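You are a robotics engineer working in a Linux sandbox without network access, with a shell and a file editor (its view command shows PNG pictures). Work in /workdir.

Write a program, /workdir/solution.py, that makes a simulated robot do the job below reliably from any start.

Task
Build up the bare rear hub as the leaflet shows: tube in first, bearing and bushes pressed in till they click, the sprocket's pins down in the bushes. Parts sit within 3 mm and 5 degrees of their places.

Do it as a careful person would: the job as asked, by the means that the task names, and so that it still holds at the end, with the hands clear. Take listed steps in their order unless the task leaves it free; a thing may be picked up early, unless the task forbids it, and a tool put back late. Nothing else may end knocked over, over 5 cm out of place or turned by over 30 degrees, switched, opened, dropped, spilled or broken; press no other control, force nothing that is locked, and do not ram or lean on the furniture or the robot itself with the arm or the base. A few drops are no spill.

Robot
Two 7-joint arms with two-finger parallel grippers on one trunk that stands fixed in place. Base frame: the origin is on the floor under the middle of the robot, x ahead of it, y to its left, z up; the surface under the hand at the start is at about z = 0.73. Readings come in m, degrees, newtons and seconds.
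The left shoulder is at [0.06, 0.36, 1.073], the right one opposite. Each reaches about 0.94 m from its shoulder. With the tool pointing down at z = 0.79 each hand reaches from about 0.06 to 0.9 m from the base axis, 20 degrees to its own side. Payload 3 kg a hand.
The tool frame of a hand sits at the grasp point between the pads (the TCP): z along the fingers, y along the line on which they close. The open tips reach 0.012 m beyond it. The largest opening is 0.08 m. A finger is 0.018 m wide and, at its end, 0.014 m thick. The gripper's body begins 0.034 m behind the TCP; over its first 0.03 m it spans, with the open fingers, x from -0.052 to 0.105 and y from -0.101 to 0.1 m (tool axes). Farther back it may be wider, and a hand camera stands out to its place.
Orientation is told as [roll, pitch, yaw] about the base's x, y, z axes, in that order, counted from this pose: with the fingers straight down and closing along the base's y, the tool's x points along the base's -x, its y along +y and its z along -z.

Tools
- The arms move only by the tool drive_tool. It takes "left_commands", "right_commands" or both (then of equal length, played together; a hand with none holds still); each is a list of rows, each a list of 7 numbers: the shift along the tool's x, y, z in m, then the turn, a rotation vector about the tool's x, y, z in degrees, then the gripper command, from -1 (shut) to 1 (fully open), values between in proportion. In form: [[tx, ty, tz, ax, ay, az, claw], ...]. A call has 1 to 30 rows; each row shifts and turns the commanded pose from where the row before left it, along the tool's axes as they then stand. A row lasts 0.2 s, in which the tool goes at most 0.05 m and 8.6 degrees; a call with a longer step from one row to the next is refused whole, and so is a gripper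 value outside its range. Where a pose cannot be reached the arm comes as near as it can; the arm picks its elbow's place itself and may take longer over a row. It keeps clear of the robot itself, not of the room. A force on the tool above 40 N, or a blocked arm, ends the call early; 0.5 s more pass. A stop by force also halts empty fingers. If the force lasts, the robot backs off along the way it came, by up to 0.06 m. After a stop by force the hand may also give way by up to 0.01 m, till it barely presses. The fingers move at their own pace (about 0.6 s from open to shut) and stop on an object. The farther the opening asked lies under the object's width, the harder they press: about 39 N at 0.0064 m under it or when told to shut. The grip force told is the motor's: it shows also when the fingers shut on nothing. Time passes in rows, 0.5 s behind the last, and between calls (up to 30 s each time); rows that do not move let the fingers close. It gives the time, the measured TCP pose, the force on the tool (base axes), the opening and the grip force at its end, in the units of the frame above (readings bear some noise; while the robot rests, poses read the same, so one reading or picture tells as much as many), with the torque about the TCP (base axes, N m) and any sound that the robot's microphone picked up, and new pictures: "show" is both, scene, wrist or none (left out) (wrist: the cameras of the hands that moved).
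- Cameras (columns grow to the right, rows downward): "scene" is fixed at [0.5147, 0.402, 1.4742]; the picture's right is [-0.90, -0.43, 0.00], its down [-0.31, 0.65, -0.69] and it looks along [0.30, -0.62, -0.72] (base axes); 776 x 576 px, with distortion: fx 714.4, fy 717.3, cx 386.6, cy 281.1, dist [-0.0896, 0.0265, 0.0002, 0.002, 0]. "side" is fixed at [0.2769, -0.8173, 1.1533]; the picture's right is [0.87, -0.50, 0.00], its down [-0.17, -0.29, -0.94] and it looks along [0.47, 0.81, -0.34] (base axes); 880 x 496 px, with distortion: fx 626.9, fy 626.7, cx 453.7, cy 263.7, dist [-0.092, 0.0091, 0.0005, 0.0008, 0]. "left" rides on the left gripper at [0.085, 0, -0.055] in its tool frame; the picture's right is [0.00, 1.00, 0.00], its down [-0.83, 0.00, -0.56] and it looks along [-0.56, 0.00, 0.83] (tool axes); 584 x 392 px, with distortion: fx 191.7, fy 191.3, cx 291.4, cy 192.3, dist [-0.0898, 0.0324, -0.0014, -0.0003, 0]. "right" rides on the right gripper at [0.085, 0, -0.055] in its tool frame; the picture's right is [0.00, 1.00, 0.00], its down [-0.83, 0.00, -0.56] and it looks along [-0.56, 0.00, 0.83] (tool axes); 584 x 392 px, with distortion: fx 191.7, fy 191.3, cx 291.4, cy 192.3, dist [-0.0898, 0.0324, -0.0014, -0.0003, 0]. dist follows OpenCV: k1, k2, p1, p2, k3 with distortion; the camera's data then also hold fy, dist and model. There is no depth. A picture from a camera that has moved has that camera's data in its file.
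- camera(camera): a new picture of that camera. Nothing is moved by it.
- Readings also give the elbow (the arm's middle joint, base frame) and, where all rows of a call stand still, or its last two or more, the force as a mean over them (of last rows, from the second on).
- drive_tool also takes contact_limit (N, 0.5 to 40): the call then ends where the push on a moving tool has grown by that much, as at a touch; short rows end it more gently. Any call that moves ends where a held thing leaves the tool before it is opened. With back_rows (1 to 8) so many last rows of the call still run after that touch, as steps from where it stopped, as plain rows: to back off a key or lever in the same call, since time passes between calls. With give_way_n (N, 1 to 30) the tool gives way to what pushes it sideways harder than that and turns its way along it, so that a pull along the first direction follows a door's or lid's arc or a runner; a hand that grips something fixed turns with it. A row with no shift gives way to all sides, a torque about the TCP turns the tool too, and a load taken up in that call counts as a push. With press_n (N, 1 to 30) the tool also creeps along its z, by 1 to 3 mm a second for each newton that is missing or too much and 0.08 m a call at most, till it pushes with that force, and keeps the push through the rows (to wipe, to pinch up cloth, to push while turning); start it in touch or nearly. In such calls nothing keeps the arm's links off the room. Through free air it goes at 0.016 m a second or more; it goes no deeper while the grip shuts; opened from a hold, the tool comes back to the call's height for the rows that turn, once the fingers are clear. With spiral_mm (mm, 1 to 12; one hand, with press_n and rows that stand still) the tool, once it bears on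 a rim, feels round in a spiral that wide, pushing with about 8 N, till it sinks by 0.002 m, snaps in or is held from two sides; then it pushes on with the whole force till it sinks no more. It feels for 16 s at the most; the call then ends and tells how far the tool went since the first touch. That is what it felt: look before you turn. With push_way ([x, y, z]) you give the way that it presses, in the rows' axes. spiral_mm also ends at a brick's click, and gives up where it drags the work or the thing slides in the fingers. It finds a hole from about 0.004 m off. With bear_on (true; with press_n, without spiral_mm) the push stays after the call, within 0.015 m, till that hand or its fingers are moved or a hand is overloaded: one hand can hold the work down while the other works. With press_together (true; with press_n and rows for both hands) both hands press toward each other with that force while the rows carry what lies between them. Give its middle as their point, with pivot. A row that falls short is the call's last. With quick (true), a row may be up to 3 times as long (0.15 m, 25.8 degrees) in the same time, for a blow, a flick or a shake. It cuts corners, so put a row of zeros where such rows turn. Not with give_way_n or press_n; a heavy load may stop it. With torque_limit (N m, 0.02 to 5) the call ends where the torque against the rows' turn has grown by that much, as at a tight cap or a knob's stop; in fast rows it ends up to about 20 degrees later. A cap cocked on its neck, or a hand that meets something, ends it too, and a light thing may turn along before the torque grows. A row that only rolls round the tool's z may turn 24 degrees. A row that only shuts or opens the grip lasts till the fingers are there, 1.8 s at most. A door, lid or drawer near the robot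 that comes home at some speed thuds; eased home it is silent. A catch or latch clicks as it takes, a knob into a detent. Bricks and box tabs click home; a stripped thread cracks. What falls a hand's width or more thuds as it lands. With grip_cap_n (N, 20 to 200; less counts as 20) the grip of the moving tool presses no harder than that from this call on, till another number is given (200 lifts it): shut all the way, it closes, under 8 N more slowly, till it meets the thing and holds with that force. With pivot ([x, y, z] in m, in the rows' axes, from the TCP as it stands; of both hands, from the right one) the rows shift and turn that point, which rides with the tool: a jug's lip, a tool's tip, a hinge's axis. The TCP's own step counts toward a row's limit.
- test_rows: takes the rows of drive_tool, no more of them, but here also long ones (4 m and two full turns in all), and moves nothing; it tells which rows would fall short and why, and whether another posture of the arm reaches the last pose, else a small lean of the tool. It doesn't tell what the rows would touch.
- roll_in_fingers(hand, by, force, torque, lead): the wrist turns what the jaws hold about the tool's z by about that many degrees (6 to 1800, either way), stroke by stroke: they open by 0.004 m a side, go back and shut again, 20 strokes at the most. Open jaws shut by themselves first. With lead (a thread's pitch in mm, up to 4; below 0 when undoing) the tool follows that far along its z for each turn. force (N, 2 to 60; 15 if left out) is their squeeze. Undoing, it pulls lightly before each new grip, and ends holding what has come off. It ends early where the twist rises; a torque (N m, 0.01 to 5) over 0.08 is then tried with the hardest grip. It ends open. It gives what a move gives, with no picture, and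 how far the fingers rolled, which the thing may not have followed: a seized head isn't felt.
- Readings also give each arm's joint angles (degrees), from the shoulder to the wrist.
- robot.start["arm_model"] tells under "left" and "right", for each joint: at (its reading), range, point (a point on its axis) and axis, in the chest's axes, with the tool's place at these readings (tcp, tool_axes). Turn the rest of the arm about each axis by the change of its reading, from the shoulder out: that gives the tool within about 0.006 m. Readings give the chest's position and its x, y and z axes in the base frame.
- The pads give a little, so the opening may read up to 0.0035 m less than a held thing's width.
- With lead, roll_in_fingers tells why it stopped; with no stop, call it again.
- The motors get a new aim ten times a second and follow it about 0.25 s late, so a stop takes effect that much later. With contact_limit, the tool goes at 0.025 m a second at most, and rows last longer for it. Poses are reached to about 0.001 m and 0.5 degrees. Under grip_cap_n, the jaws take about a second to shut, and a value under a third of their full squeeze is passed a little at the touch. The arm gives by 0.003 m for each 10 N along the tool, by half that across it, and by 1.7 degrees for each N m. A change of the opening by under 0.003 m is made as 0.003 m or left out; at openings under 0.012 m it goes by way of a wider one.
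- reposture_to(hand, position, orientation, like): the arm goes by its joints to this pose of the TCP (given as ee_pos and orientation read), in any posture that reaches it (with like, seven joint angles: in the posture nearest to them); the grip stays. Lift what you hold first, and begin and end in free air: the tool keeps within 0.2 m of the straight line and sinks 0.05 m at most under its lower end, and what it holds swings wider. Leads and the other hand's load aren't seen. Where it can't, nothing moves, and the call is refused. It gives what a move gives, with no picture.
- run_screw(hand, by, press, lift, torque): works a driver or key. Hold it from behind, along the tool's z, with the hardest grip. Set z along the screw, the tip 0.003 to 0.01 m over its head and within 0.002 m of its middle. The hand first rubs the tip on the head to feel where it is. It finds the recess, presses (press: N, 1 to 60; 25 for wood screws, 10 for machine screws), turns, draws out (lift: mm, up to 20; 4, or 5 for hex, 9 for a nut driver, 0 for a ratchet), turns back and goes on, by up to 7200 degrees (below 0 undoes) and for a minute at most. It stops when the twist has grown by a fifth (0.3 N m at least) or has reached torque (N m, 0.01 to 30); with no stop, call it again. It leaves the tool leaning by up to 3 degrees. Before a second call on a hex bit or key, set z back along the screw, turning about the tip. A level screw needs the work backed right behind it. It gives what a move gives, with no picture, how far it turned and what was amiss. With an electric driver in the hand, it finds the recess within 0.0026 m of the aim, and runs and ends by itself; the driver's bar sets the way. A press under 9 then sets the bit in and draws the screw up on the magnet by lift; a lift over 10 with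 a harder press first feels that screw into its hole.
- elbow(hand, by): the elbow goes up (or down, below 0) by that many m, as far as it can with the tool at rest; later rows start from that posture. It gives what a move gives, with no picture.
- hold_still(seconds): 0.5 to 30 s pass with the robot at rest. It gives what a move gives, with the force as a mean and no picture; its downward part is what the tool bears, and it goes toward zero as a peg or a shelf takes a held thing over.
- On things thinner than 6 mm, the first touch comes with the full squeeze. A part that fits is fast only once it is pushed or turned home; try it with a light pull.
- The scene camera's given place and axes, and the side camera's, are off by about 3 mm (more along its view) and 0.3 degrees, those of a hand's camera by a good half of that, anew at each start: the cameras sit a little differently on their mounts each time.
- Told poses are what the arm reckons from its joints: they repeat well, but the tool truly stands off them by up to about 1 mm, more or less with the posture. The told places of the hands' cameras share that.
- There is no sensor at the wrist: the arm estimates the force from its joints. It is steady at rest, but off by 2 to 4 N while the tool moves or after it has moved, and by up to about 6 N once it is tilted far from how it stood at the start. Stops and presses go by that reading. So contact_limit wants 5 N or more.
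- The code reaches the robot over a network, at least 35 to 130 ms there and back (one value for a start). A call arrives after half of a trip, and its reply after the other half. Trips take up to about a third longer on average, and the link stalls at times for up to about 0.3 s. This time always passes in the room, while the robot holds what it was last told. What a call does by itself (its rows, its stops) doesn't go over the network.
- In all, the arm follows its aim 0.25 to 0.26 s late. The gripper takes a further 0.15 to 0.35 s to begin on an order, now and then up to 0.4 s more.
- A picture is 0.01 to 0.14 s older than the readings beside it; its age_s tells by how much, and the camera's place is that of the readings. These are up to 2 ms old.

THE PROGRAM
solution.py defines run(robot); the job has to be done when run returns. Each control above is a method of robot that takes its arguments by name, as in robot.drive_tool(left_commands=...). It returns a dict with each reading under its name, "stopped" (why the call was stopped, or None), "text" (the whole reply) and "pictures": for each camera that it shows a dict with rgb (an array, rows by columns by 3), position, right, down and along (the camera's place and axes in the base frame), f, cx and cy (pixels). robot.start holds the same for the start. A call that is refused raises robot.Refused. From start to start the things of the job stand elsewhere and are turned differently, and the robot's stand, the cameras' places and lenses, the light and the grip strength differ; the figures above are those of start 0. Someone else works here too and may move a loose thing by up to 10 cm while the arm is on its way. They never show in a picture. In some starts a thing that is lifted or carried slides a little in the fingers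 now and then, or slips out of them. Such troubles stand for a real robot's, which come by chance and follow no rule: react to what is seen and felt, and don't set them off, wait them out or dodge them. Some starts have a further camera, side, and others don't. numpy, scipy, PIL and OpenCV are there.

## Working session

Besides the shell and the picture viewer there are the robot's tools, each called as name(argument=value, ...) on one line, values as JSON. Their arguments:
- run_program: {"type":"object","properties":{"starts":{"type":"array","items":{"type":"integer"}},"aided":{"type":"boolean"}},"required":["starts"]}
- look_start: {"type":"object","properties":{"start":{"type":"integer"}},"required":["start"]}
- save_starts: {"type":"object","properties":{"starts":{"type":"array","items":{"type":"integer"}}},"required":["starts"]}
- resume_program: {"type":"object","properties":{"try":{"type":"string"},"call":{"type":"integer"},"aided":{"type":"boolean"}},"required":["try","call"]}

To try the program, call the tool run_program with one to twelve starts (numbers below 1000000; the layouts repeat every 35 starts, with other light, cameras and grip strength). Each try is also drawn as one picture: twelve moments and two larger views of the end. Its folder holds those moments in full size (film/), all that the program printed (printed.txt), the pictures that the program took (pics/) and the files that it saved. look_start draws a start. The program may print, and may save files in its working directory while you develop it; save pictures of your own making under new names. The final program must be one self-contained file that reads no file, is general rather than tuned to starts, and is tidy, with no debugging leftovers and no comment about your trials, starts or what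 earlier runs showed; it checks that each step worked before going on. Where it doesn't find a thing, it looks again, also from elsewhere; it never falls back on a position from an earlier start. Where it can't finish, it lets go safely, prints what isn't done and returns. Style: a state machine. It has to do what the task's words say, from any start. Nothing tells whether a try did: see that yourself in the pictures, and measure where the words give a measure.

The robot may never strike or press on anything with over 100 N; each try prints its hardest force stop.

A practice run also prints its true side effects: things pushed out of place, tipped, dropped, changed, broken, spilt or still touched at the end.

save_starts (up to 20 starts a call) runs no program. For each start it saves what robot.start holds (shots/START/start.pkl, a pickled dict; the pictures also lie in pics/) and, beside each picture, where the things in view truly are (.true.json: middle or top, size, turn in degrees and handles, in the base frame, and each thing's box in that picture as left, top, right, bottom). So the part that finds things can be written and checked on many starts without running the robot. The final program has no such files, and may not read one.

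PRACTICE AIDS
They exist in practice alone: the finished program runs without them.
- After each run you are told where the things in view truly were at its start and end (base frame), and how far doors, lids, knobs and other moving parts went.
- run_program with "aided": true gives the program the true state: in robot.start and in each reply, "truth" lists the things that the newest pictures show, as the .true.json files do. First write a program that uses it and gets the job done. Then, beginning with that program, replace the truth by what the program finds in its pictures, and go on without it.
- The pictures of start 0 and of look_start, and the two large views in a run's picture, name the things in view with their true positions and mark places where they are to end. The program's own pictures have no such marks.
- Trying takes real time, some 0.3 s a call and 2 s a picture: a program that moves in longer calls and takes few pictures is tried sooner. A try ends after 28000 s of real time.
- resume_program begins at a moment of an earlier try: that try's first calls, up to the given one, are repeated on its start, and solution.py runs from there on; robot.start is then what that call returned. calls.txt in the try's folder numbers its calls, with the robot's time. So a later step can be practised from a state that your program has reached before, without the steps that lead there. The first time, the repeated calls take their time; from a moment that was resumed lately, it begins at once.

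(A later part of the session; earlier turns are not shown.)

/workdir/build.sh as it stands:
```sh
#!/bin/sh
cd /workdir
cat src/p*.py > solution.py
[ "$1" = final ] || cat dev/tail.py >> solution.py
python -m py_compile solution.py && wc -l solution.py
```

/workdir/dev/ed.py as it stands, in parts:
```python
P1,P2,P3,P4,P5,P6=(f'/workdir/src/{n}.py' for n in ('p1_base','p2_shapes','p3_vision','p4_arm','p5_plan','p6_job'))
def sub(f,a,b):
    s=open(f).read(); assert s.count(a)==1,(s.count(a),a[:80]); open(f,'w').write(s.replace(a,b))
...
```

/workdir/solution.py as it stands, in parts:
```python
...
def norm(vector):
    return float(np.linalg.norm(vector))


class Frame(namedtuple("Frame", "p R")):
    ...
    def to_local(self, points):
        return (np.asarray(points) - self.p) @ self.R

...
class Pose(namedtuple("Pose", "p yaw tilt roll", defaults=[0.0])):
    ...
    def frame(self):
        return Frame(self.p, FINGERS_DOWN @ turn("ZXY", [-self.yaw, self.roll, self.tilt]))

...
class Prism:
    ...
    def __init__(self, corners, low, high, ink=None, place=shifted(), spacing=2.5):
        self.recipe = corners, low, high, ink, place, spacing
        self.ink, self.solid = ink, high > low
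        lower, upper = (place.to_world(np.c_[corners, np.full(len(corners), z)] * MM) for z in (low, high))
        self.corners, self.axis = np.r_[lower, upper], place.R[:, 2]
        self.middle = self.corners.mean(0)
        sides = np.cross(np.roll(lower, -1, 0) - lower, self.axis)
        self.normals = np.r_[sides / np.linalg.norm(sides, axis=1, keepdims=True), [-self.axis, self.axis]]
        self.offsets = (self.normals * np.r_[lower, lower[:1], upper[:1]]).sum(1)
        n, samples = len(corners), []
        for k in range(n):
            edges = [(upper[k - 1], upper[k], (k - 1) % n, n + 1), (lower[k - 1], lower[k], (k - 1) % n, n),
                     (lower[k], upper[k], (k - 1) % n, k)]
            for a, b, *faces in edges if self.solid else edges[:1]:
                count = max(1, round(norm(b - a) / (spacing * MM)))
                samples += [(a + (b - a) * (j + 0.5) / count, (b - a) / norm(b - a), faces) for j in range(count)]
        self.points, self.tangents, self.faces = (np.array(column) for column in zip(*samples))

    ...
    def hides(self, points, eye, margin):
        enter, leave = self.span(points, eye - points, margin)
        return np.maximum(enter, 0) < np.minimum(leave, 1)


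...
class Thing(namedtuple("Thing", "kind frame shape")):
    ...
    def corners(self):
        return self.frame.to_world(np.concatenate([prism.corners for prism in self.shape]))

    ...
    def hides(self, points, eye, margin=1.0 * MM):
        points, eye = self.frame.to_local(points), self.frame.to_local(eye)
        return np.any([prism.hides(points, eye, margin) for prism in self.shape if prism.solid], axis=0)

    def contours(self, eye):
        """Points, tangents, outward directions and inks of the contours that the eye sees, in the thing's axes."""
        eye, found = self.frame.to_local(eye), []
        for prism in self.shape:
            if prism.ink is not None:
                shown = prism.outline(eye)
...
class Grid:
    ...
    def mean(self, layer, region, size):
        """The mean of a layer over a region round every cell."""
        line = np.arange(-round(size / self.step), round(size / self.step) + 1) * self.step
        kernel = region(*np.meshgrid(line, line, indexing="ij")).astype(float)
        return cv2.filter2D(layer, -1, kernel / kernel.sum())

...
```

```bash
cd /workdir && sed -n 271,540p src/p6*.py
```

```text
        spots = (viewpoint(target, pose.yaw, pose.tilt, angle, z) for angle in (steepest, steepest + 12)
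                 for z in (TRAVEL + 0.04 * wide, TRAVEL + 0.06))
        overhead = pose.at_height(TRAVEL + 0.04 * wide)
        self.travel(next((spot for spot in spots if terrain.passable(arm, [spot])), overhead))
        return self.look()

    def look_round(self, target, slants, count, expected=()):
        """Yields views of a target from several sides."""
        spots = plan_views(self.arm, target, Terrain([*self.bench.things(), *expected]), slants, count)
        for spot in spots or [self.arm.pose]:
            self.travel(spot)
            yield self.look()

    def plan_seating(self, seats):
        terrain = self.bench.terrain()
        for seat in seats:
            choice = plan_insertion(self.arm, self.arm.load, self.bench.hub, seat, terrain)
            if choice:
                return seat, choice.pose
        return None, None

    def let_go(self, room):
        arm = self.arm
        width, arm.load = GRIPS[arm.load.kind].width, None
        arm.set_fingers(width + 2 * room)
        arm.rise(TRAVEL)

    # The states

    def begin(self):
        self.park()
        self.use(self.arms[1])
        self.park()
        return self.survey

    def survey(self):
        """Looks over the whole table with both hands' cameras, each time from other places."""
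        views, stations = [], STATIONS[self.surveys % len(STATIONS)]
        self.surveys += 1
        for arm in sorted(self.arms, key=lambda arm: arm is not self.arm):
            self.use(arm)
            for x, y in stations:
                self.travel(mirrored(Pose(np.array([x, y, 1.02]), PARKING.yaw, 20.0), arm))
                views.append(self.look())
        loaded = [arm for arm in self.arms if arm.load]
        self.bench.take_stock(views, [arm.load.kind for arm in loaded])
        if loaded:
            self.use(loaded[0])
            return self.carry
        return self.search if self.bench.missing else self.choose

    def search(self):
        """Looks closely in the seats, on and round the other things, and at doubtful spots for a missing part."""
        bench, kind = self.bench, self.bench.missing[0]
        for centre, radius in bench.hiding_places(kind):
            self.use(min(self.arms, key=lambda arm: norm(centre - arm.kinematics.shoulder) - 0.1 * arm.calibrated))
            views = list(self.look_round(centre, (10, 25), 3))
            if apart(centre, bench.hub.middle) < 0.01 and kind is bench.seats[0].kind:
                for seat in bench.next_seats():
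                    if bench.find_in_seat(seat, views):
                        bench.missing.remove(kind)
                        self.seat, self.presses = seat, 0
                        return self.inspect
            if bench.look_for(kind, views, centre, radius):
                return self.search if bench.missing else self.choose
        return self.choose

    def choose(self):
        """Picks the next part, its seat and the arm for it."""
        bench = self.bench
        if not bench.seats:
            return self.finish
        seats = bench.next_seats()
        parts = [thing for thing in bench.loose if thing.kind is seats[0].kind]
        if not parts:
            raise Setback(f"the {seats[0].kind.name} is not in sight")
        self.transfer = bench.plan_transfer(sorted(self.arms, key=lambda arm: arm is not self.arm), parts, seats)
        if self.transfer is None:
            bench.empty_places += [part.middle for part in parts]
            raise Setback(f"the {seats[0].kind.name} is out of reach")
        self.use(self.transfer.arm)
        return self.calibrate if self.transfer.seat and not self.arm.calibrated else self.approach

    def calibrate(self):
        """Learns how the camera sits on its mount from views all round the hub."""
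        arm, bench = self.arm, self.bench
        views, others = list(self.look_round(bench.hub.frame.p + 0.06 * UP, (0, 25), 4)), bench.things(bench.hub)
        if len(views) > 1:
            hub = recognise([bench.hub], views, 8 * MM, others).thing
            match = fit(hub, views, resting(hub, 3), others, mount=slack(1.7, 0.4, 0.6), reaches=(4, 3, 2, 1.5, 1.2, 1.2))
            if match.quality < SURE:
                raise Setback("the hub is not where it was")
            arm.mount_error, arm.height_error, arm.calibrated = match.mount, match.thing.level - TABLE, True
            bench.fixed["hub"] = match.thing.set_on(TABLE)
        return self.approach

    def approach(self):
        """Takes a close look at the part and its neighbours."""
        arm, bench, (_, _, part, pick, room, seat) = self.arm, self.bench, self.transfer
        arm.set_fingers(GRIPS[part.kind].width + 2 * room)
        self.views = [self.look_down_on(part.middle, pick)]
        part = bench.relocate(part, self.views, 12 * MM, any_way_up=True)
        bench.check_neighbours(part, self.views[0])
        self.transfer = bench.plan_transfer([arm], [part], [seat] if seat else [])
        if self.transfer is None:
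            self.note_setback(f"the {arm.name} hand cannot take the {part.kind.name}")
            return self.choose
        return self.grasp

    def grasp(self):
        """Looks once more from just above, takes the part and measures how it sits in the fingers."""
        arm, bench, (_, _, part, pick, room, _) = self.arm, self.bench, self.transfer
        width = GRIPS[part.kind].width
        arm.set_fingers(width + 2 * room)
        self.travel(pick.shifted(45 * MM * UP))
        found = bench.relocate(part, self.views + [self.look()], 3 * MM)
        pick = Pose.of(found.frame @ part.frame.inverse() @ pick.frame, pick.yaw)
        arm.follow(pick.shifted(35 * MM * UP))
        if not arm.feel(pick, 3 * MM):
            raise Setback(f"the fingers touched something beside the {part.kind.name}")
        arm.set_fingers(0.0)
        if abs(arm.gap + 1 * MM - width) > 2.5 * MM:
            arm.set_fingers(width + 2 * room)
            raise Setback(f"the fingers missed the {part.kind.name}")
        view = self.look()
        bench.replace(found, None)
        held = clamped(found, view.tool)
        if found.on_table:
            held = fit(held, [view], slack((3, 3, 0.3), 0, 5 * part.kind.turned), bench.things()).thing
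        arm.load, self.tries = in_hand(held, view.tool), 0
        arm.rise(TRAVEL)
        return self.carry

    def carry(self):
        """Brings the part to the hub and looks at both."""
        seats = sorted(self.bench.next_seats(), key=lambda seat: seat is not self.transfer.seat)
        self.seat, pose = self.plan_seating(seats)
        if pose is None:
            return self.set_down
        self.views = [self.look_down_on(self.bench.hub.frame.p + 0.06 * UP, pose)]
        self.bench.relocate_hub(self.views)
        return self.align if self.load_seen else self.set_down

    def align(self):
        """Holds the part upright just over its seat and looks again."""
        arm, bench = self.arm, self.bench
        seat, pose = self.plan_seating([self.seat])
        if pose is None:
            return self.carry
        self.reach = bench.home(seat).frame.p[2] + seat.depth - pose.frame.to_world(arm.load.frame.p)[2]
        self.travel(pose.shifted((self.reach + HOVER) * UP))
        before = arm.load
        bench.relocate_hub(self.views + [self.look()], 3 * MM)
        if not self.load_seen:
            return self.set_down
        if norm(arm.load.axis - before.axis) > math.radians(3) or norm(arm.load.middle - before.middle) > 3 * MM:
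            self.note_setback(f"the {seat.kind.name} has shifted in the fingers")
            return self.align
        return self.insert

    def insert(self):
        """Lowers the part into its seat, feels for the opening if it meets the rim, and lets go once it is in."""
        arm, seat = self.arm, self.seat
        home = self.bench.home(seat).frame
        opening, enough = home.p + seat.depth * UP, min(seat.entry, self.reach - 1.2 * MM)
        for height in (8 * MM, 5 * MM, 2.5 * MM, -self.reach):
            spin = wrapped(azimuth(home.R[:, 0]) - azimuth(arm.held.frame.R[:, 0]), 90) * seat.kind.turned
            if not arm.feel(arm.pose.shifted(opening + height * UP - arm.held.frame.p)._replace(yaw=arm.pose.yaw + spin)):
                break
        for search in ({}, {"spiral_mm": 3}):
            if -8 * MM < opening[2] - arm.held.frame.p[2] < enough:
                arm.push(10, rows=4, **search)
        self.look()
        upright = arm.held.axis[2] > math.cos(math.radians(8))
        if self.load_seen and upright and opening[2] - arm.held.frame.p[2] >= enough:
            self.presses = 0
            self.let_go(RELEASE_ROOM)
            return self.inspect
        self.tries += 1
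        self.note_setback(f"the {seat.kind.name} did not go in")
        arm.rise(TRAVEL)
        return self.carry if self.tries < 2 else self.set_down

    def inspect(self):
        """Measures how far the part stands out of its seat. It is home when it is level and, if it has to, clicked."""
        bench, seat, views = self.bench, self.seat, []
        home = bench.home(seat)
        for view in self.look_round(home.middle, (28,), 3, [home.moved(seat.depth * UP)]):
            views.append(view)
            bench.relocate_hub(views, covers=[home])
            part = bench.find_in_seat(seat, views)
            if part:
                break
        else:
            raise Setback(f"the {seat.kind.name} is not in its seat")
        self.proud = part.frame.p[2] - home.frame.p[2]
        clicked = any(arm.clicked for arm in self.arms)
        sticks_out = self.proud > (5 if clicked or seat.kind is TUBE else 2.5) * MM
        if (sticks_out or seat.pressed and not clicked) and self.presses < 3:
            return self.press
        if sticks_out:
            self.note_setback(f"the {seat.kind.name} does not go home")
            bench.loose.append(part)
            return self.choose
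        bench.fill(seat, part)
        self.setbacks = 0
        for arm in self.arms:
            arm.clicked = False
        return self.choose

    def press(self):
        """Presses the part home with the tips of the shut fingers."""
        arm, seat = self.arm, self.seat
        choice = plan_press(arm, self.bench.home(seat).frame.p + seat.kind.height * UP, self.bench.terrain())
        self.presses += 1
        if choice is None:
            return self.inspect
        arm.set_fingers(0.0)
        self.travel(choice.pose.shifted((self.proud + 12 * MM) * UP))
        arm.feel(choice.pose.shifted((self.proud + 2 * MM) * UP), 2 * MM)
        arm.push(30 if seat.pressed else 12, lean=11)
        arm.rise(TRAVEL)
        arm.set_fingers(0.05)
        return self.inspect

    def set_down(self):
        """Leaves the part on a bare spot of the table, to take it afresh."""
        arm, bench, name = self.arm, self.bench, self.arm.load.kind.name
        choice = bench.plan_rest(arm, arm.load, bench.terrain(), 5)
        if choice is None:
            raise Setback(f"there is no room for the {name}")
        self.travel(choice.pose.shifted(25 * MM * UP))
        arm.feel(choice.pose.shifted(-1 * MM * UP), 1.5 * MM, limit=6)
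        self.let_go(FINGER_ROOMS[0])
        self.note_setback(f"the {name} has to be taken differently")
        return self.survey

    def recover(self):
        self.arm.rise(TRAVEL)
        return self.survey

    def give_up(self):
        """Puts down what is held and takes the hands away."""
        for arm in sorted(self.arms, key=lambda arm: arm is not self.arm):
            self.arm = arm
            with contextlib.suppress(*self.troubles):
                if arm.load:
                    self.set_down()
            with contextlib.suppress(*self.troubles):
                if arm.load:
                    arm.feel(arm.pose.at_height(TABLE), 3 * MM, limit=6)
                    self.let_go(RELEASE_ROOM)
            with contextlib.suppress(*self.troubles):
                self.park()
        print("Not done: " + ", ".join(seat.kind.name for seat in self.bench.seats) + ".")

    def finish(self):
        self.park()
        print("The hub is built up.")


def run(robot):
    Job(robot).run()
```

```bash
cd /workdir && cat dev/ed.py && cat > dev/e5.py <<'EOF'
from ed import *
sub(P2, '''        self.middle = self.corners.mean(0)
''', '''        self.middle = self.corners.mean(0)
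        self.size = np.linalg.norm(self.corners - self.middle, axis=1).max()
''')
sub(P2, '''        points, eye = self.frame.to_local(points), self.frame.to_local(eye)
        return np.any([prism.hides(points, eye, margin) for prism in self.shape if prism.solid], axis=0)
''', '''        points, eye = self.frame.to_local(points), self.frame.to_local(eye)
        solids, hidden = [prism for prism in self.shape if prism.solid], np.zeros(len(points), bool)
        rays, middles = points - eye, np.array([prism.middle for prism in solids]) - eye
        misses = (middles ** 2).sum(1) - (rays @ middles.T) ** 2 / (rays ** 2).sum(1, keepdims=True)
        for prism in itertools.compress(solids, (misses < [(prism.size + 2 * margin) ** 2 for prism in solids]).any(0)):
            hidden |= prism.hides(points, eye, margin)
        return hidden
''')
EOF
cat dev/t_survey.py; cp solution.py /tmp/sol_old.py; (time python dev/t_survey.py 012_start5) 2>&1 | tail -8; cd dev && python e5.py && cd .. && ./build.sh && (time python dev/t_survey.py 012_start5) 2>&1 | tail -8
```

```text
P1,P2,P3,P4,P5,P6=(f'/workdir/src/{n}.py' for n in ('p1_base','p2_shapes','p3_vision','p4_arm','p5_plan','p6_job'))
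def sub(f,a,b):
    s=open(f).read(); assert s.count(a)==1,(s.count(a),a[:80]); open(f,'w').write(s.replace(a,b))
def cut(f,a,b,new):
    s=open(f).read(); assert s.count(a)==1,(s.count(a),a[:80]); i=s.index(a); j=len(s) if b is None else s.index(b,i+1); open(f,'w').write(s[:i]+new+s[j:])
from vis import *
import re
exec(''.join(open(f).read() for f in sorted(glob.glob('/workdir/src/p[45]*.py'))))
for name in sys.argv[1:]:
    r=Run(name); sv=[(r.S[i-1][1],s[1]) for i,s in enumerate(r.S) if s[0]=='survey']
    a,b=sv[0]; V=[r.view(k,True) for k in r.F if a<k<=b]; tr={}
    for v in V:
        for x in v.truth or []: tr[(x['name'],tuple(np.round(x['centre'],2)))]=x
    tr=list(tr.values()); t0=time.time()
    lf=find_leaflet(V); hub=best_of(find_large(HUB,V,[lf.thing])); T=[lf.thing,hub.thing]; line='lf%.0f hub%.0f'%(lf.quality*100,hub.quality*100)
    def tag(m):
        e=terr(m.thing,tr); return '%s%s%.0f'%('' if e is not None and norm(e)<8 else '~',m.thing.kind.name[:3],m.quality*100)
    for k in (SPROCKET,BLOCK):
        M=sorted(find_large(k,V,T),key=lambda m:-m.quality); line+=' | '+' '.join(map(tag,M[:2]))
        if M and M[0].quality>.45: T.append(M[0].thing)
    M=sorted(find_small((TUBE,BEARING,BUSH,COLLAR),V,find_table(V,hub.thing),T),key=lambda m:-m.quality)
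    print(name[4:],line,'|',*map(tag,M[:10]),'t%d'%(time.time()-t0),flush=True)
start5 lf44 hub55 | spr71 ~spr8 | blo57 ~blo24 | bea65 col60 tub58 bus58 bus51 bus48 bus47 ~tub45 ~tub38 ~tub33 t23

real	0m24.724s
user	0m24.364s
sys	0m0.231s
1647 solution.py
start5 lf44 hub55 | spr71 ~spr8 | blo57 ~blo24 | bea65 col60 tub58 bus58 bus51 bus48 bus47 ~tub45 ~tub38 ~tub33 t16

real	0m16.896s
user	0m16.546s
sys	0m0.173s
```

run_program(starts=[18,19,21,23,24,25,26,27,28,31], aided=true)

```text
start 18: the program ran to its end; ended at 470 s after 286 calls; force stops 0; side effects: none; picture: runs/013_start18/film.png
truly, at the start (base frame, m): bare rear hub middle [0.76, -0.12, 0.774], turned -84.0 degrees; black bearing spacer tube middle [0.813, 0.083, 0.751], turned -160.0 degrees; rear sprocket middle [0.627, -0.319, 0.749], turned 89.0 degrees; axle collar middle [0.587, -0.207, 0.742], turned -86.0 degrees; sealed wheel bearing middle [0.713, 0.028, 0.735], turned -47.0 degrees; rubber cush bush middle [0.601, -0.132, 0.744], turned 117.0 degrees; rubber cush bush middle [0.847, 0.002, 0.744], turned 143.0 degrees; rubber cush bush middle [0.661, 0.071, 0.744], turned 178.0 degrees; rubber cush bush middle [0.566, 0.003, 0.744], turned 5.0 degrees; collar block middle [0.775, -0.27, 0.737], turned -90.0 degrees; rear hub leaflet middle [0.984, -0.1, 0.863], turned -90.0 degrees; blue plastic tray middle [0.76, 0.445, 0.745], turned -90.0 degrees
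truly, at the end (base frame, m): bare rear hub middle [0.759, -0.12, 0.774], turned -84.0 degrees; black bearing spacer tube middle [0.759, -0.119, 0.79], turned 167.0 degrees; rear sprocket middle [0.759, -0.12, 0.801], turned -174.0 degrees; axle collar middle [0.759, -0.12, 0.825], turned -12.0 degrees; sealed wheel bearing middle [0.759, -0.12, 0.816], turned -152.0 degrees; rubber cush bush middle [0.728, -0.095, 0.784], turned 131.0 degrees; rubber cush bush middle [0.79, -0.145, 0.784], turned 82.0 degrees; rubber cush bush middle [0.734, -0.151, 0.784], turned 28.0 degrees; rubber cush bush middle [0.785, -0.089, 0.784], turned -146.0 degrees; blue plastic tray middle [0.76, 0.445, 0.745], turned -90.0 degrees
The hub is built up.

start 19: the program ran to its end; ended at 490 s after 287 calls; force stops 0; side effects: none; picture: runs/013_start19/film.png
truly, at the start (base frame, m): bare rear hub middle [0.725, 0.069, 0.774], turned -158.0 degrees; black bearing spacer tube middle [0.897, 0.295, 0.751], turned -5.0 degrees; rear sprocket middle [0.629, -0.166, 0.749], turned 41.0 degrees; axle collar middle [0.844, -0.124, 0.742], turned 66.0 degrees; sealed wheel bearing middle [0.692, 0.264, 0.735], turned -18.0 degrees; rubber cush bush middle [0.707, 0.332, 0.744], turned -11.0 degrees; rubber cush bush middle [0.618, 0.209, 0.744], turned 106.0 degrees; rubber cush bush middle [0.753, 0.217, 0.744], turned -155.0 degrees; rubber cush bush middle [0.584, 0.034, 0.744], turned -76.0 degrees; collar block middle [0.775, -0.12, 0.737], turned -90.0 degrees
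truly, at the end (base frame, m): bare rear hub middle [0.724, 0.069, 0.774], turned -158.0 degrees; black bearing spacer tube middle [0.724, 0.069, 0.79], turned 9.0 degrees; rear sprocket middle [0.724, 0.07, 0.801], turned 112.0 degrees; axle collar middle [0.725, 0.069, 0.825], turned 82.0 degrees; sealed wheel bearing middle [0.724, 0.069, 0.816], turned -93.0 degrees; rubber cush bush middle [0.708, 0.033, 0.784], turned -161.0 degrees; rubber cush bush middle [0.687, 0.085, 0.784], turned -163.0 degrees; rubber cush bush middle [0.761, 0.054, 0.784], turned 160.0 degrees; rubber cush bush middle [0.74, 0.106, 0.784], turned -46.0 degrees
The hub is built up.

start 21: the program ran to its end; ended at 532 s after 302 calls; force stops 0; side effects: none; picture: runs/013_start21/film.png
truly, at the start (base frame, m): bare rear hub middle [0.788, 0.029, 0.774], turned -85.0 degrees; black bearing spacer tube middle [0.734, 0.165, 0.751], turned -60.0 degrees; rear sprocket middle [0.583, -0.131, 0.749], turned -149.0 degrees; axle collar middle [0.837, -0.084, 0.742], turned -17.0 degrees; sealed wheel bearing middle [0.782, 0.34, 0.735], turned -45.0 degrees; rubber cush bush middle [0.609, 0.129, 0.744], turned 145.0 degrees; rubber cush bush middle [0.624, 0.046, 0.744], turned -173.0 degrees; rubber cush bush middle [0.564, 0.332, 0.744], turned 26.0 degrees; rubber cush bush middle [0.611, 0.233, 0.744], turned 126.0 degrees; collar block middle [0.775, -0.12, 0.737], turned -90.0 degrees; blue plastic tray middle [0.76, 0.595, 0.745], turned -90.0 degrees
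truly, at the end (base frame, m): bare rear hub middle [0.727, -0.013, 0.774], turned -85.0 degrees; black bearing spacer tube middle [0.727, -0.013, 0.79], turned -83.0 degrees; rear sprocket middle [0.727, -0.013, 0.801], turned -175.0 degrees; axle collar middle [0.727, -0.013, 0.825], turned -1.0 degrees; sealed wheel bearing middle [0.727, -0.013, 0.816], turned -75.0 degrees; rubber cush bush middle [0.701, -0.044, 0.784], turned -34.0 degrees; rubber cush bush middle [0.752, 0.017, 0.784], turned -143.0 degrees; rubber cush bush middle [0.757, -0.039, 0.784], turned -109.0 degrees; rubber cush bush middle [0.696, 0.012, 0.784], turned -159.0 degrees
Setback: the hub is not where it was.
The hub is built up.

start 23: the program ran to its end; ended at 667 s after 356 calls; force stops 0; side effects: none; picture: runs/013_start23/film.png
truly, at the start (base frame, m): bare rear hub middle [0.786, -0.011, 0.774], turned -95.0 degrees; black bearing spacer tube middle [0.588, 0.033, 0.751], turned 85.0 degrees; rear sprocket middle [0.619, -0.224, 0.749], turned 173.0 degrees; axle collar middle [0.703, 0.116, 0.742], turned -88.0 degrees; sealed wheel bearing middle [0.851, 0.214, 0.735], turned -162.0 degrees; rubber cush bush middle [0.627, 0.113, 0.744], turned -46.0 degrees; rubber cush bush middle [0.644, -0.105, 0.744], turned 169.0 degrees; rubber cush bush middle [0.757, 0.159, 0.744], turned 105.0 degrees; rubber cush bush middle [0.674, 0.184, 0.744], turned -35.0 degrees; collar block middle [0.775, -0.22, 0.737], turned -90.0 degrees
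truly, at the end (base frame, m): bare rear hub middle [0.786, -0.011, 0.774], turned -95.0 degrees; black bearing spacer tube middle [0.786, -0.011, 0.79], turned 25.0 degrees; rear sprocket middle [0.786, -0.011, 0.801], turned -96.0 degrees; axle collar middle [0.786, -0.011, 0.825], turned -108.0 degrees; sealed wheel bearing middle [0.786, -0.011, 0.816], turned -178.0 degrees; rubber cush bush middle [0.76, 0.02, 0.784], turned -91.0 degrees; rubber cush bush middle [0.816, 0.014, 0.784], turned -178.0 degrees; rubber cush bush middle [0.755, -0.037, 0.784], turned 119.0 degrees; rubber cush bush middle [0.811, -0.042, 0.784], turned 134.0 degrees; blue plastic tray middle [0.76, 0.495, 0.745], turned -90.0 degrees
Setback: the bush slipped out of the fingers.
Setback: the bush has to be taken differently.
Setback: the bush has to be taken differently.
The hub is built up.

start 24: the program ran to its end; ended at 472 s after 285 calls; force stops 0; side effects: none; picture: runs/013_start24/film.png
truly, at the start (base frame, m): bare rear hub middle [0.767, -0.092, 0.774], turned 88.0 degrees; black bearing spacer tube middle [0.674, 0.116, 0.751], turned 22.0 degrees; rear sprocket middle [0.644, -0.281, 0.749], turned 64.0 degrees; axle collar middle [0.784, -0.202, 0.742], turned -65.0 degrees; sealed wheel bearing middle [0.642, 0.034, 0.735], turned 32.0 degrees; rubber cush bush middle [0.597, -0.046, 0.744], turned 161.0 degrees; rubber cush bush middle [0.757, 0.14, 0.744], turned 177.0 degrees; rubber cush bush middle [0.597, 0.098, 0.744], turned -126.0 degrees; rubber cush bush middle [0.657, -0.123, 0.744], turned 138.0 degrees; collar block middle [0.775, -0.27, 0.737], turned -90.0 degrees; blue plastic tray middle [0.76, 0.445, 0.745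], turned -90.0 degrees
truly, at the end (base frame, m): bare rear hub middle [0.766, -0.091, 0.774], turned 88.0 degrees; black bearing spacer tube middle [0.766, -0.092, 0.79], turned -53.0 degrees; rear sprocket middle [0.766, -0.091, 0.801], turned 178.0 degrees; axle collar middle [0.766, -0.091, 0.825], turned -169.0 degrees; sealed wheel bearing middle [0.766, -0.091, 0.816], turned -5.0 degrees; rubber cush bush middle [0.793, -0.121, 0.784], turned 147.0 degrees; rubber cush bush middle [0.739, -0.062, 0.784], turned 132.0 degrees; rubber cush bush middle [0.795, -0.064, 0.784], turned -110.0 degrees; rubber cush bush middle [0.737, -0.119, 0.784], turned 19.0 degrees; blue plastic tray middle [0.76, 0.445, 0.745], turned -90.0 degrees
The hub is built up.

start 25: the program ran to its end; ended at 721 s after 381 calls; force stops 0; side effects: none; picture: runs/013_start25/film.png
truly, at the start (base frame, m): bare rear hub middle [0.78, 0.05, 0.774], turned -90.0 degrees; black bearing spacer tube middle [0.661, 0.281, 0.751], turned 97.0 degrees; rear sprocket middle [0.589, -0.09, 0.749], turned 152.0 degrees; axle collar middle [0.774, -0.058, 0.742], turned -94.0 degrees; sealed wheel bearing middle [0.55, 0.211, 0.735], turned -3.0 degrees; rubber cush bush middle [0.565, 0.071, 0.744], turned -125.0 degrees; rubber cush bush middle [0.806, 0.182, 0.744], turned -63.0 degrees; rubber cush bush middle [0.694, 0.173, 0.744], turned -166.0 degrees; rubber cush bush middle [0.609, 0.12, 0.744], turned -62.0 degrees; collar block middle [0.775, -0.12, 0.737], turned -90.0 degrees; rear hub leaflet middle [0.975, 0.004, 0.863], turned -92.0 degrees
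truly, at the end (base frame, m): bare rear hub middle [0.783, 0.053, 0.774], turned -91.0 degrees; black bearing spacer tube middle [0.783, 0.053, 0.79], turned 43.0 degrees; rear sprocket middle [0.783, 0.052, 0.801], turned 88.0 degrees; axle collar middle [0.783, 0.053, 0.825], turned -180.0 degrees; sealed wheel bearing middle [0.783, 0.053, 0.816], turned -80.0 degrees; rubber cush bush middle [0.812, 0.08, 0.784], turned -125.0 degrees; rubber cush bush middle [0.811, 0.024, 0.784], turned -86.0 degrees; rubber cush bush middle [0.754, 0.025, 0.784], turned -122.0 degrees; rubber cush bush middle [0.755, 0.082, 0.784], turned 72.0 degrees
Setback: the bush is not where it was.
Setback: the sprocket slipped out of the fingers.
Setback: the collar slipped out of the fingers.
Setback: the collar slipped out of the fingers.
The hub is built up.

start 26: the program ran to its end; ended at 502 s after 296 calls; force stops 0; side effects: none; picture: runs/013_start26/film.png
truly, at the start (base frame, m): bare rear hub middle [0.782, -0.101, 0.774], turned -91.0 degrees; black bearing spacer tube middle [0.708, 0.043, 0.751], turned -108.0 degrees; rear sprocket middle [0.599, -0.297, 0.749], turned 59.0 degrees; axle collar middle [0.753, 0.04, 0.742], turned -10.0 degrees; sealed wheel bearing middle [0.71, 0.108, 0.735], turned 54.0 degrees; rubber cush bush middle [0.58, -0.061, 0.744], turned 42.0 degrees; rubber cush bush middle [0.632, -0.091, 0.744], turned -49.0 degrees; rubber cush bush middle [0.805, 0.126, 0.744], turned -14.0 degrees; rubber cush bush middle [0.591, -0.144, 0.744], turned -2.0 degrees; collar block middle [0.775, -0.27, 0.737], turned -90.0 degrees; blue plastic tray middle [0.76, 0.445, 0.745], turned -90.0 degrees
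truly, at the end (base frame, m): bare rear hub middle [0.781, -0.096, 0.774], turned -90.0 degrees; black bearing spacer tube middle [0.78, -0.096, 0.79], turned -123.0 degrees; rear sprocket middle [0.781, -0.096, 0.801], turned 180.0 degrees; axle collar middle [0.781, -0.096, 0.825], turned 16.0 degrees; sealed wheel bearing middle [0.781, -0.096, 0.816], turned 25.0 degrees; rubber cush bush middle [0.753, -0.124, 0.784], turned -61.0 degrees; rubber cush bush middle [0.809, -0.124, 0.784], turned -49.0 degrees; rubber cush bush middle [0.752, -0.067, 0.784], turned -59.0 degrees; rubber cush bush middle [0.809, -0.067, 0.784], turned 80.0 degrees; blue plastic tray middle [0.76, 0.445, 0.745], turned -90.0 degrees
The hub is built up.

start 27: the program ran to its end; ended at 891 s after 449 calls; force stops 0; side effects: none; picture: runs/013_start27/film.png
truly, at the start (base frame, m): bare rear hub middle [0.784, -0.042, 0.774], turned -90.0 degrees; black bearing spacer tube middle [0.607, 0.066, 0.751], turned -83.0 degrees; rear sprocket middle [0.637, -0.256, 0.749], turned -95.0 degrees; axle collar middle [0.665, -0.094, 0.742], turned 0.0 degrees; sealed wheel bearing middle [0.766, 0.112, 0.735], turned 45.0 degrees; rubber cush bush middle [0.842, 0.135, 0.744], turned -51.0 degrees; rubber cush bush middle [0.801, -0.161, 0.744], turned -60.0 degrees; rubber cush bush middle [0.612, -0.116, 0.744], turned 122.0 degrees; rubber cush bush middle [0.635, 0.192, 0.744], turned 103.0 degrees; collar block middle [0.775, -0.22, 0.737], turned -90.0 degrees
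truly, at the end (base frame, m): bare rear hub middle [0.784, -0.042, 0.774], turned -90.0 degrees; black bearing spacer tube middle [0.784, -0.042, 0.79], turned -136.0 degrees; rear sprocket middle [0.784, -0.042, 0.801], turned 0.0 degrees; axle collar middle [0.784, -0.042, 0.825], turned 55.0 degrees; sealed wheel bearing middle [0.784, -0.042, 0.816], turned -29.0 degrees; rubber cush bush middle [0.755, -0.014, 0.784], turned -80.0 degrees; rubber cush bush middle [0.812, -0.071, 0.784], turned 165.0 degrees; rubber cush bush middle [0.755, -0.07, 0.784], turned -13.0 degrees; rubber cush bush middle [0.812, -0.014, 0.784], turned 142.0 degrees; blue plastic tray middle [0.76, 0.495, 0.745], turned -90.0 degrees
Setback: the tube slipped out of the fingers.
Setback: the tube has to be taken differently.
Setback: the bush is not where it was.
Setback: the collar slipped out of the fingers.
Setback: the collar did not go in.
Setback: the collar has to be taken differently.
Setback: the collar has to be taken differently.
The hub is built up.

start 28: the program ran to its end; ended at 494 s after 285 calls; force stops 0; side effects: none; picture: runs/013_start28/film.png
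truly, at the start (base frame, m): bare rear hub middle [0.787, -0.094, 0.774], turned -172.0 degrees; black bearing spacer tube middle [0.628, 0.19, 0.751], turned -147.0 degrees; rear sprocket middle [0.594, -0.31, 0.749], turned 85.0 degrees; axle collar middle [0.656, -0.137, 0.742], turned -118.0 degrees; sealed wheel bearing middle [0.82, 0.097, 0.735], turned 150.0 degrees; rubber cush bush middle [0.752, 0.143, 0.744], turned -29.0 degrees; rubber cush bush middle [0.618, -0.054, 0.744], turned 159.0 degrees; rubber cush bush middle [0.581, -0.191, 0.744], turned -61.0 degrees; rubber cush bush middle [0.765, 0.048, 0.744], turned -11.0 degrees; collar block middle [0.775, -0.27, 0.737], turned -90.0 degrees
truly, at the end (base frame, m): bare rear hub middle [0.786, -0.093, 0.774], turned -172.0 degrees; black bearing spacer tube middle [0.786, -0.093, 0.79], turned -177.0 degrees; rear sprocket middle [0.786, -0.094, 0.801], turned -172.0 degrees; axle collar middle [0.786, -0.094, 0.825], turned -88.0 degrees; sealed wheel bearing middle [0.786, -0.093, 0.816], turned 105.0 degrees; rubber cush bush middle [0.754, -0.069, 0.784], turned -59.0 degrees; rubber cush bush middle [0.762, -0.125, 0.784], turned 23.0 degrees; rubber cush bush middle [0.818, -0.118, 0.784], turned -16.0 degrees; rubber cush bush middle [0.81, -0.062, 0.784], turned -11.0 degrees; blue plastic tray middle [0.76, 0.445, 0.745], turned -90.0 degrees
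The hub is built up.

start 31: the program ran to its end; ended at 514 s after 302 calls; force stops 0; side effects: none; picture: runs/013_start31/film.png
truly, at the start (base frame, m): bare rear hub middle [0.822, -0.123, 0.774], turned 92.0 degrees; black bearing spacer tube middle [0.613, 0.054, 0.751], turned 77.0 degrees; rear sprocket middle [0.683, -0.336, 0.749], turned 175.0 degrees; axle collar middle [0.871, -0.274, 0.742], turned 70.0 degrees; sealed wheel bearing middle [0.71, -0.05, 0.735], turned 77.0 degrees; rubber cush bush middle [0.686, 0.048, 0.744], turned -77.0 degrees; rubber cush bush middle [0.637, -0.112, 0.744], turned 36.0 degrees; rubber cush bush middle [0.739, 0.145, 0.744], turned -157.0 degrees; rubber cush bush middle [0.622, -0.174, 0.744], turned -66.0 degrees; collar block middle [0.825, -0.27, 0.737], turned -90.0 degrees
truly, at the end (base frame, m): bare rear hub middle [0.82, -0.124, 0.774], turned 92.0 degrees; black bearing spacer tube middle [0.82, -0.124, 0.79], turned 78.0 degrees; rear sprocket middle [0.82, -0.124, 0.801], turned -87.0 degrees; axle collar middle [0.82, -0.123, 0.825], turned 100.0 degrees; sealed wheel bearing middle [0.82, -0.124, 0.816], turned 77.0 degrees; rubber cush bush middle [0.791, -0.097, 0.784], turned -107.0 degrees; rubber cush bush middle [0.848, -0.094, 0.784], turned 95.0 degrees; rubber cush bush middle [0.85, -0.151, 0.784], turned 144.0 degrees; rubber cush bush middle [0.793, -0.153, 0.784], turned 158.0 degrees
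Setback: the tube slipped out of the fingers.
The hub is built up.
```

```bash
cd /workdir && cat dev/dg.py && python dev/dg.py 013_start27 | cut -c1-210 | head -120
```

```text
#!/usr/bin/env python
# dg.py run [from to] : compact diag; without a range only the lines round troubles
import sys,glob,re
f=glob.glob(f'/workdir/runs/{sys.argv[1]}/diag.txt')[0]; L=[]
for l in open(f):
    l=re.sub(r"\{'contact_limit': \d+\}",'',l); l=l.replace('stopped in row','stop').replace('relocate_hub hub','hub').replace('check_load','cl')
    l=re.sub(r'\((left|right) hand\): ','',l); l=re.sub(r'the force on the tool changed.*','',l); l=re.sub(r' +',' ',l).strip()
    if re.match(r'(carry|align|choose|recover|press|inspect) ',l) or 'reposture' in l: continue
    if re.match(r"#\d+ [lr] [0-6] \[.* g [\d.]+$",l): continue
    m=re.search(r'#(\d+)',l); L.append((int(m.group(1)) if m else L[-1][0] if L else 0,l))
if len(sys.argv)>3: keep=[i for i,(k,l) in enumerate(L) if int(sys.argv[2])<=k<=int(sys.argv[3])]
else:
    n=int(sys.argv[2]) if len(sys.argv)>2 else 2
    keep=sorted({j for i,(k,l) in enumerate(L) if l.startswith(('!!','Traceback','end','set_down')) or 'SPIRAL' in l for j in range(max(0,i-n),i+1)})
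for i in keep: print(L[i][1][:190])
#31 fit grasp tube q0.69 err[-0.5 0.3 -0. ] tilt0 load [-13.4 -0.4 35.9] up20.3
#33 l 11 {} [694.1 -1.4 879.9] F [-1.8, -1.6, 2.1] g 0.0 stop 7 the held thing left the tool; the comman heard: thud
!! the tube slipped out of the fingers
#60 cl tube q0.60 err[-1.1 0.2 4.2] tilt179 MOVED [-23.6 -0.4 19.2] up64.6
#60 hub q0.85 [784.2 -41.5 774. ] err[0.2 0.5 0. ] tilt0 173
set_down #60 t250 left
#63 l 19 [601.8 97. 763.1] F [-2.3, 0.0, 2.0] g 0.0158 stop 18
!! the tube has to be taken differently
grasp #255 t709 right bush [635.4 193. 744. ] c8.4 y210 t20 r0 room12 [40. 0. 40.]
#258 relocate bush q0.38 [635.4 193. 744. ] err[76.4 59. 0. ] tilt0
!! the bush is not where it was
#327 r 4 {'press_n': 10} [782.3 -42.2 839.1] F [-6.6, -1.4, 4.4] g 0.0547
#328 r 4 {'press_n': 10, 'spiral_mm': 3} [781.3 -41.9 824.9] F [1.1, 0.2, -3.5] g 0.0547 stop 4 it sank and bears again, or is held fro
INS sprocket depth 16.2/16.0 off [-0.3 -0.6] spin -0.1 SPIRAL
#343 fit grasp collar q0.78 err[-0.5 1. -0. ] tilt0 load [-5.3 0. 23.8] up10.1
#344 r 10 {} [664.4 -94.2 879. ] F [-0.6, 1.6, -1.3] g 0.0 stop 10 the held thing left the tool; the comm heard: thud
!! the collar slipped out of the fingers
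#377 l 4 {'press_n': 10} [784. -42.3 847. ] F [-2.8, 0.1, 10.2] g 0.0228
#378 l 4 {'press_n': 10, 'spiral_mm': 3} [783.5 -45.8 845. ] F [2.8, -2.6, 6.8] g 0.0224
INS collar depth 1.2/8.0 off [1.3 3.5] SPIRAL
#379 cl collar q0.51 err[ 7.3 -1.8 8.6] tilt180 MOVED [ 3.2 -0.4 18.2] up12.7
!! the collar did not go in
set_down #381 t1047 left
#384 l 18 [625.7 -41.2 755.4] F [1.5, -3.2, 0.5] g 0.0224 stop 15
!! the collar has to be taken differently
#404 l 12 [625.2 -40.8 752.3] F [-0.4, -0.2, 0.2] g 0.0474
#406 fit grasp collar q0.34 err[2.2 1.6 0.2] tilt180 load [-2.1 -0.3 -0.2] up149.9
set_down #407 t1117 left
#410 l 18 [605. 58.2 747.1] F [-3.0, 1.5, -0.7] g 0.0228
!! the collar has to be taken differently
#447 fit find_in_seat collar q0.72 err[-0.7 0.2 -0.1] tilt0
finish #447 t1202 left
end t1205 calls 450 sim 890.7
```

```bash
cd /workdir && python dev/dg.py 013_start27 343 447 | cut -c1-190; cat dev/vis.py
```

```text
#343 fit grasp collar q0.78 err[-0.5 1. -0. ] tilt0 load [-5.3 0. 23.8] up10.1
#344 r 10 {} [664.4 -94.2 879. ] F [-0.6, 1.6, -1.3] g 0.0 stop 10 the held thing left the tool; the comm heard: thud
!! the collar slipped out of the fingers
survey #345 t916 right
lea[889. -50. 863.] hub[783. -41. 774.] blo[ 775. -219. 737.] col[ 674. -172. 742.] missing []
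approach #356 t947 left collar [ 674.4 -172.1 742. ] c0.7 y-195 t20 r0 room12 [ 0. 0. 83.]
#359 relocate collar q0.73 [ 674.2 -172.2 742. ] err[ 0.2 0.8 -0. ] tilt180
grasp #359 t959 left collar [ 674.2 -172.2 742. ] c0.7 y-195 t20 r0 room12 [ 0. 0. 83.]
#362 relocate collar q0.64 [ 673.8 -172.1 742. ] err[-0.2 0.9 0. ] tilt180
#364 l 12 [ 673.6 -172. 755.1] F [0.6, -2.3, -0.8] g 0.0471
#366 fit grasp collar q0.36 err[-0. -0. 0.] tilt180 load [-8.5 -0.4 24.7] up20.0
#369 cl collar q0.36 err[0.1 0.1 0.2] tilt180
#369 hub q0.73 [783.5 -41.9 774. ] err[-0.5 0.1 -0. ] tilt0 236
#372 cl collar q0.38 err[-1. -0. 0.7] tilt179
#372 hub q0.72 [783.4 -41.8 774. ] err[-0.6 0.2 -0. ] tilt0 236 137
insert #372 t981 left reach8.0 y-195 t20
#376 l 10 [783.6 -42.4 847.1] F [0.6, -3.7, 1.5] g 0.0228 stop 9
#377 l 4 {'press_n': 10} [784. -42.3 847. ] F [-2.8, 0.1, 10.2] g 0.0228
#378 l 4 {'press_n': 10, 'spiral_mm': 3} [783.5 -45.8 845. ] F [2.8, -2.6, 6.8] g 0.0224
INS collar depth 1.2/8.0 off [1.3 3.5] SPIRAL
#379 cl collar q0.51 err[ 7.3 -1.8 8.6] tilt180 MOVED [ 3.2 -0.4 18.2] up12.7
!! the collar did not go in
set_down #381 t1047 left
#384 l 18 [625.7 -41.2 755.4] F [1.5, -3.2, 0.5] g 0.0224 stop 15
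!! the collar has to be taken differently
survey #386 t1060 left
lea[889. -50. 863.] hub[784. -41. 774.] blo[ 776. -219. 737.] col[624. -40. 742.] missing []
approach #396 t1098 left collar [624.2 -40.3 742. ] c76.1 y30 t-30 r0 room12 None
#399 relocate collar q0.62 [624.7 -40.8 742. ] err[ 0.7 0.2 -0. ] tilt180
#399 relocate collar q0.62 [624.7 -40.8 742. ] err[ 0.7 0.2 -0. ] tilt180
grasp #399 t1105 left collar [624.7 -40.8 742. ] c76.1 y30 t-30 r0 room12 None
#402 relocate collar q0.66 [624.9 -40.8 742.2] err[0.9 0.2 0.2] tilt180
#404 l 12 [625.2 -40.8 752.3] F [-0.4, -0.2, 0.2] g 0.0474
#406 fit grasp collar q0.34 err[2.2 1.6 0.2] tilt180 load [-2.1 -0.3 -0.2] up149.9
set_down #407 t1117 left
#410 l 18 [605. 58.2 747.1] F [-3.0, 1.5, -0.7] g 0.0228
!! the collar has to be taken differently
survey #412 t1139 left
lea[889. -50. 863.] hub[783. -41. 774.] blo[ 775. -219. 737.] col[612. 65. 742.] missing []
approach #423 t1166 left collar [611.7 64.6 741.9] c35.6 y-119 t-30 r0 room12 [ 0. 0. 83.]
#425 relocate collar q0.74 [610.6 61.7 741.9] err[-1.4 -1.3 -0.1] tilt90
grasp #425 t1169 left collar [610.6 61.7 741.9] c33.6 y-118 t-30 r0 room12 [ 0. 0. 83.]
#428 relocate collar q0.77 [610.5 61.7 741.9] err[-1.5 -1.3 -0.1] tilt90
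#430 l 12 [615.2 68.9 745. ] F [0.7, 1.3, 0.0] g 0.0478
#432 fit grasp collar q0.27 err[-2.1 -2.9 -0.1] tilt90 load [-16.6 -0.2 14. ] up60.0
#435 cl collar q0.32 err[-0.2 0. -1.8] tilt0
#435 hub q0.82 [783.4 -41.6 774. ] err[-0.6 0.4 0. ] tilt0 263
#438 cl collar q0.36 err[ 0.2 1.1 -2.5] tilt0
#438 hub q0.80 [783.4 -41.6 774. ] err[-0.6 0.4 0. ] tilt0 263 69
insert #438 t1189 left reach6.1 y-150 t60
#442 l 8 [781.3 -43.9 836.3] F [-2.7, -0.6, 0.6] g 0.0233
INS collar depth 5.2/6.1 off [0.7 0.4]
#443 cl collar q0.36 err[ 0.2 0.2 -2.3] tilt0
#447 hub q0.70 [783.3 -41.8 774. ] err[-0.7 0.2 -0. ] tilt0 164
#447 fit find_in_seat collar q0.72 err[-0.7 0.2 -0.1] tilt0
finish #447 t1202 left
end t1205 calls 450 sim 890.7
import sys,glob,pickle,time,types,os; sys.path.insert(0,'/workdir/dev')
os.environ['OMP_NUM_THREADS']='1'
exec(''.join(open(f).read() for f in sorted(glob.glob('/workdir/src/p[1-3]*.py'))))
np.set_printoptions(precision=1,suppress=True,linewidth=200)
def views_of(run,sel=None,mounts=None):
    L=pickle.load(open(run+'/log.pkl','rb')); V=[]; hands={h:types.SimpleNamespace(gap=.08,mount_error=shifted(),name=h) for h in HANDS}
    for k,(n,kw,r) in enumerate(L):
        if not isinstance(r,dict): continue
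        for h in HANDS:
            if h+'_finger_gap' in r: hands[h].gap=r[h+'_finger_gap']
            if k and h in r.get('pictures',{}) and (sel is None or k in sel):
                v=View(r['pictures'][h],(mounts or {}).get(h,shifted()),hands[h].gap); v.rgb=r['pictures'][h]['rgb']; v.k=k; v.hand=h; v.truth=r.get('truth'); V.append(v)
    return V,L
def draw(v,things,sc=2,crop=None,others=()):
    im=cv2.resize(v.rgb[:,:,::-1],None,fx=sc,fy=sc,interpolation=cv2.INTER_CUBIC)
    for t in things:
        for p in v.contours(t,others)[1]: cv2.circle(im,tuple(((p+.5)*sc-.5).round().astype(int).tolist()),1 if sc>2 else 0,(0,0,255) if sc>2 else (0,255,255),-1)
    if crop is not None:
        c=np.clip((v.project(things[0].middle)).astype(int),crop,v.size-crop)*sc; im=im[c[1]-crop*sc:c[1]+crop*sc,c[0]-crop*sc:c[0]+crop*sc]
    cv2.putText(im,str(v.k),(3,14),0,.5,(0,255,0)); return im
def tile(ims,n,f='dev/t.png'):
    ims=list(ims)
    while len(ims)%n: ims.append(ims[0]*0)
    cv2.imwrite(f,np.vstack([np.hstack(ims[k:k+n]) for k in range(0,len(ims),n)]))
NAME={'hub':'hub','tube':'tube','sprocket':'sprocket','collar':'collar','bearing':'bearing','bush':'bush','block':'block','leaflet':'leaflet'}
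def terr(t,tr):
    c=[np.array(x['centre']) for x in tr if x['name'].split()[-1]==t.kind.name]
    if not c: return None
    return min(((t.middle-x)*1000 for x in c),key=norm)
import json
def pview(f,hand,gap=.08):
    d=json.load(open(f+'.json')); d['rgb']=cv2.imread(f+'.png')[:,:,::-1].copy(); v=View(d,hand.mount_error,gap); v.rgb=d['rgb']; v.k=os.path.basename(f)[:3]; return v
def radii(t,V,others=()):
    out=[]
    for i,p in enumerate(t.shape):
        if p.ink is None: continue
        sh=[p]+[Prism(*q.recipe[:3],None,*q.recipe[4:]) for q in t.shape if q is not p and q.solid]; tt=t._replace(shape=sh); d=[];n=0
        for v in V:
            pts,uv,nn,ok=v.edges(tt,2,others); n+=len(ok)
            if len(ok): w=tt.frame.to_world(pts); d+=list((((uv-v.project(w))*nn).sum(1)*v.frame.to_local(w)[:,2]/v.focal[0]*1000)[ok])
        if d: out.append('r%.1f/z%d:%+.2f~%.2f(%d%%)'%(np.linalg.norm((p.recipe[0][0]+p.recipe[0][1])/2),p.recipe[2],np.median(d),np.median(abs(d-np.median(d)))*1.5,100*len(d)/n))
    return ' '.join(out)
KINDS={k.name:k for k in (HUB,SPROCKET,TUBE,BEARING,BUSH,COLLAR,BLOCK,LEAFLET)}
class Run:
    def __init__(s,name):
        s.d=f'/workdir/runs/{name}'; s.L=pickle.load(open(s.d+'/log.pkl','rb')); s.S=pickle.load(open(s.d+'/snaps.pkl','rb'))
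        s.F=dict(zip([k for k,x in enumerate(s.L) if k and x[2].get('pictures')],sorted((f for f in glob.glob(s.d+'/pics/*.png') if '/000_' not in f),key=lambda f:int(os.path.basename(f).split('_')[0]))))
    def snap(s,k,before=False):
        i=next((i for i,x in enumerate(s.S) if x[1]>=k),len(s.S)-1); return s.S[i-before]
    def view(s,k,raw=False):
        r=s.L[k][2]; h=next(iter(r['pictures'])); p=dict(r['pictures'][h]); p['rgb']=cv2.imread(s.F[k])[:,:,::-1].copy()
        gap=next(x[2][h+'_finger_gap'] for x in s.L[k::-1] if h+'_finger_gap' in x[2]); m,dz,_=s.snap(k,True)[3][h]
        v=View(p,shifted() if raw else Frame(*m),gap,0 if raw else dz); v.rgb=p['rgb']; v.k=k; v.hand=h; v.truth=r.get('truth'); return v
    def things(s,k,kind=None,before=False):
        sn=s.snap(k,before); T=[KINDS[n].at(Frame(p,R)) for n,p,R in sn[2]]
        T=[t._replace(shape=t.shape+[p.placed(SEATS[i].place) for i in sn[4] for p in SEATS[i].kind.shape]) if t.kind is HUB else t for t in T]
        return [t for t in T if kind in (None,t.kind)]
    def load(s,k,h,before=False):
        n,p,R=s.snap(k,before)[3][h][2]; return KINDS[n].at(Frame(p,R))
def zoom(v,things,at=None,half=40,sc=5,others=(),gain=1.0):
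    c=np.clip(v.project(things[0].middle if at is None else at).astype(int),half,v.size-half)
    im=v.rgb[c[1]-half:c[1]+half,c[0]-half:c[0]+half,::-1]; im=(255*(im/255.)**(1/gain)).astype(np.uint8)
    im=cv2.resize(im,None,fx=sc,fy=sc,interpolation=cv2.INTER_CUBIC)
    for t in things:
        for p in v.contours(t,others)[1]: cv2.circle(im,tuple(((p-c+half+.5)*sc-.5).round().astype(int).tolist()),1,(0,0,255),-1)
    cv2.putText(im,str(v.k),(3,14),0,.5,(0,255,0)); return im
def resid(sets):
    acc={}
    for t,V,others in sets:
        for i,p in enumerate(t.shape):
            if p.ink is None: continue
            sh=[p]+[Prism(*q.recipe[:3],None,*q.recipe[4:]) for q in t.shape if q is not p and q.solid]; tt=t._replace(shape=sh)
            r=np.linalg.norm((p.recipe[0][0]+p.recipe[0][1])/2)
            for v in V:
                pts,uv,nn,ok=v.edges(tt,2,others)
                if not len(ok): continue
                w=tt.frame.to_world(pts); d=((uv-v.project(w))*nn).sum(1)*v.frame.to_local(w)[:,2]/v.focal[0]*1000
                zs=p.corners[:,2]; 
                for z,x,o in zip(pts[:,2],d,ok):
                    g='' if not p.solid else 'lo' if z<zs.min()+1e-4 else 'hi' if z>zs.max()-1e-4 else 'side'
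                    acc.setdefault('r%.2f/z%.1f%s'%(r,p.recipe[2],g),[]).append(x if o else np.nan)
    for k,d in acc.items():
        d=np.array(d); m=np.nanmedian(d); print('  ',k,'%+.2f~%.2f %d%% n%d'%(m,np.nanmedian(abs(d-m))*1.5,100*np.isfinite(d).mean(),len(d)))
```

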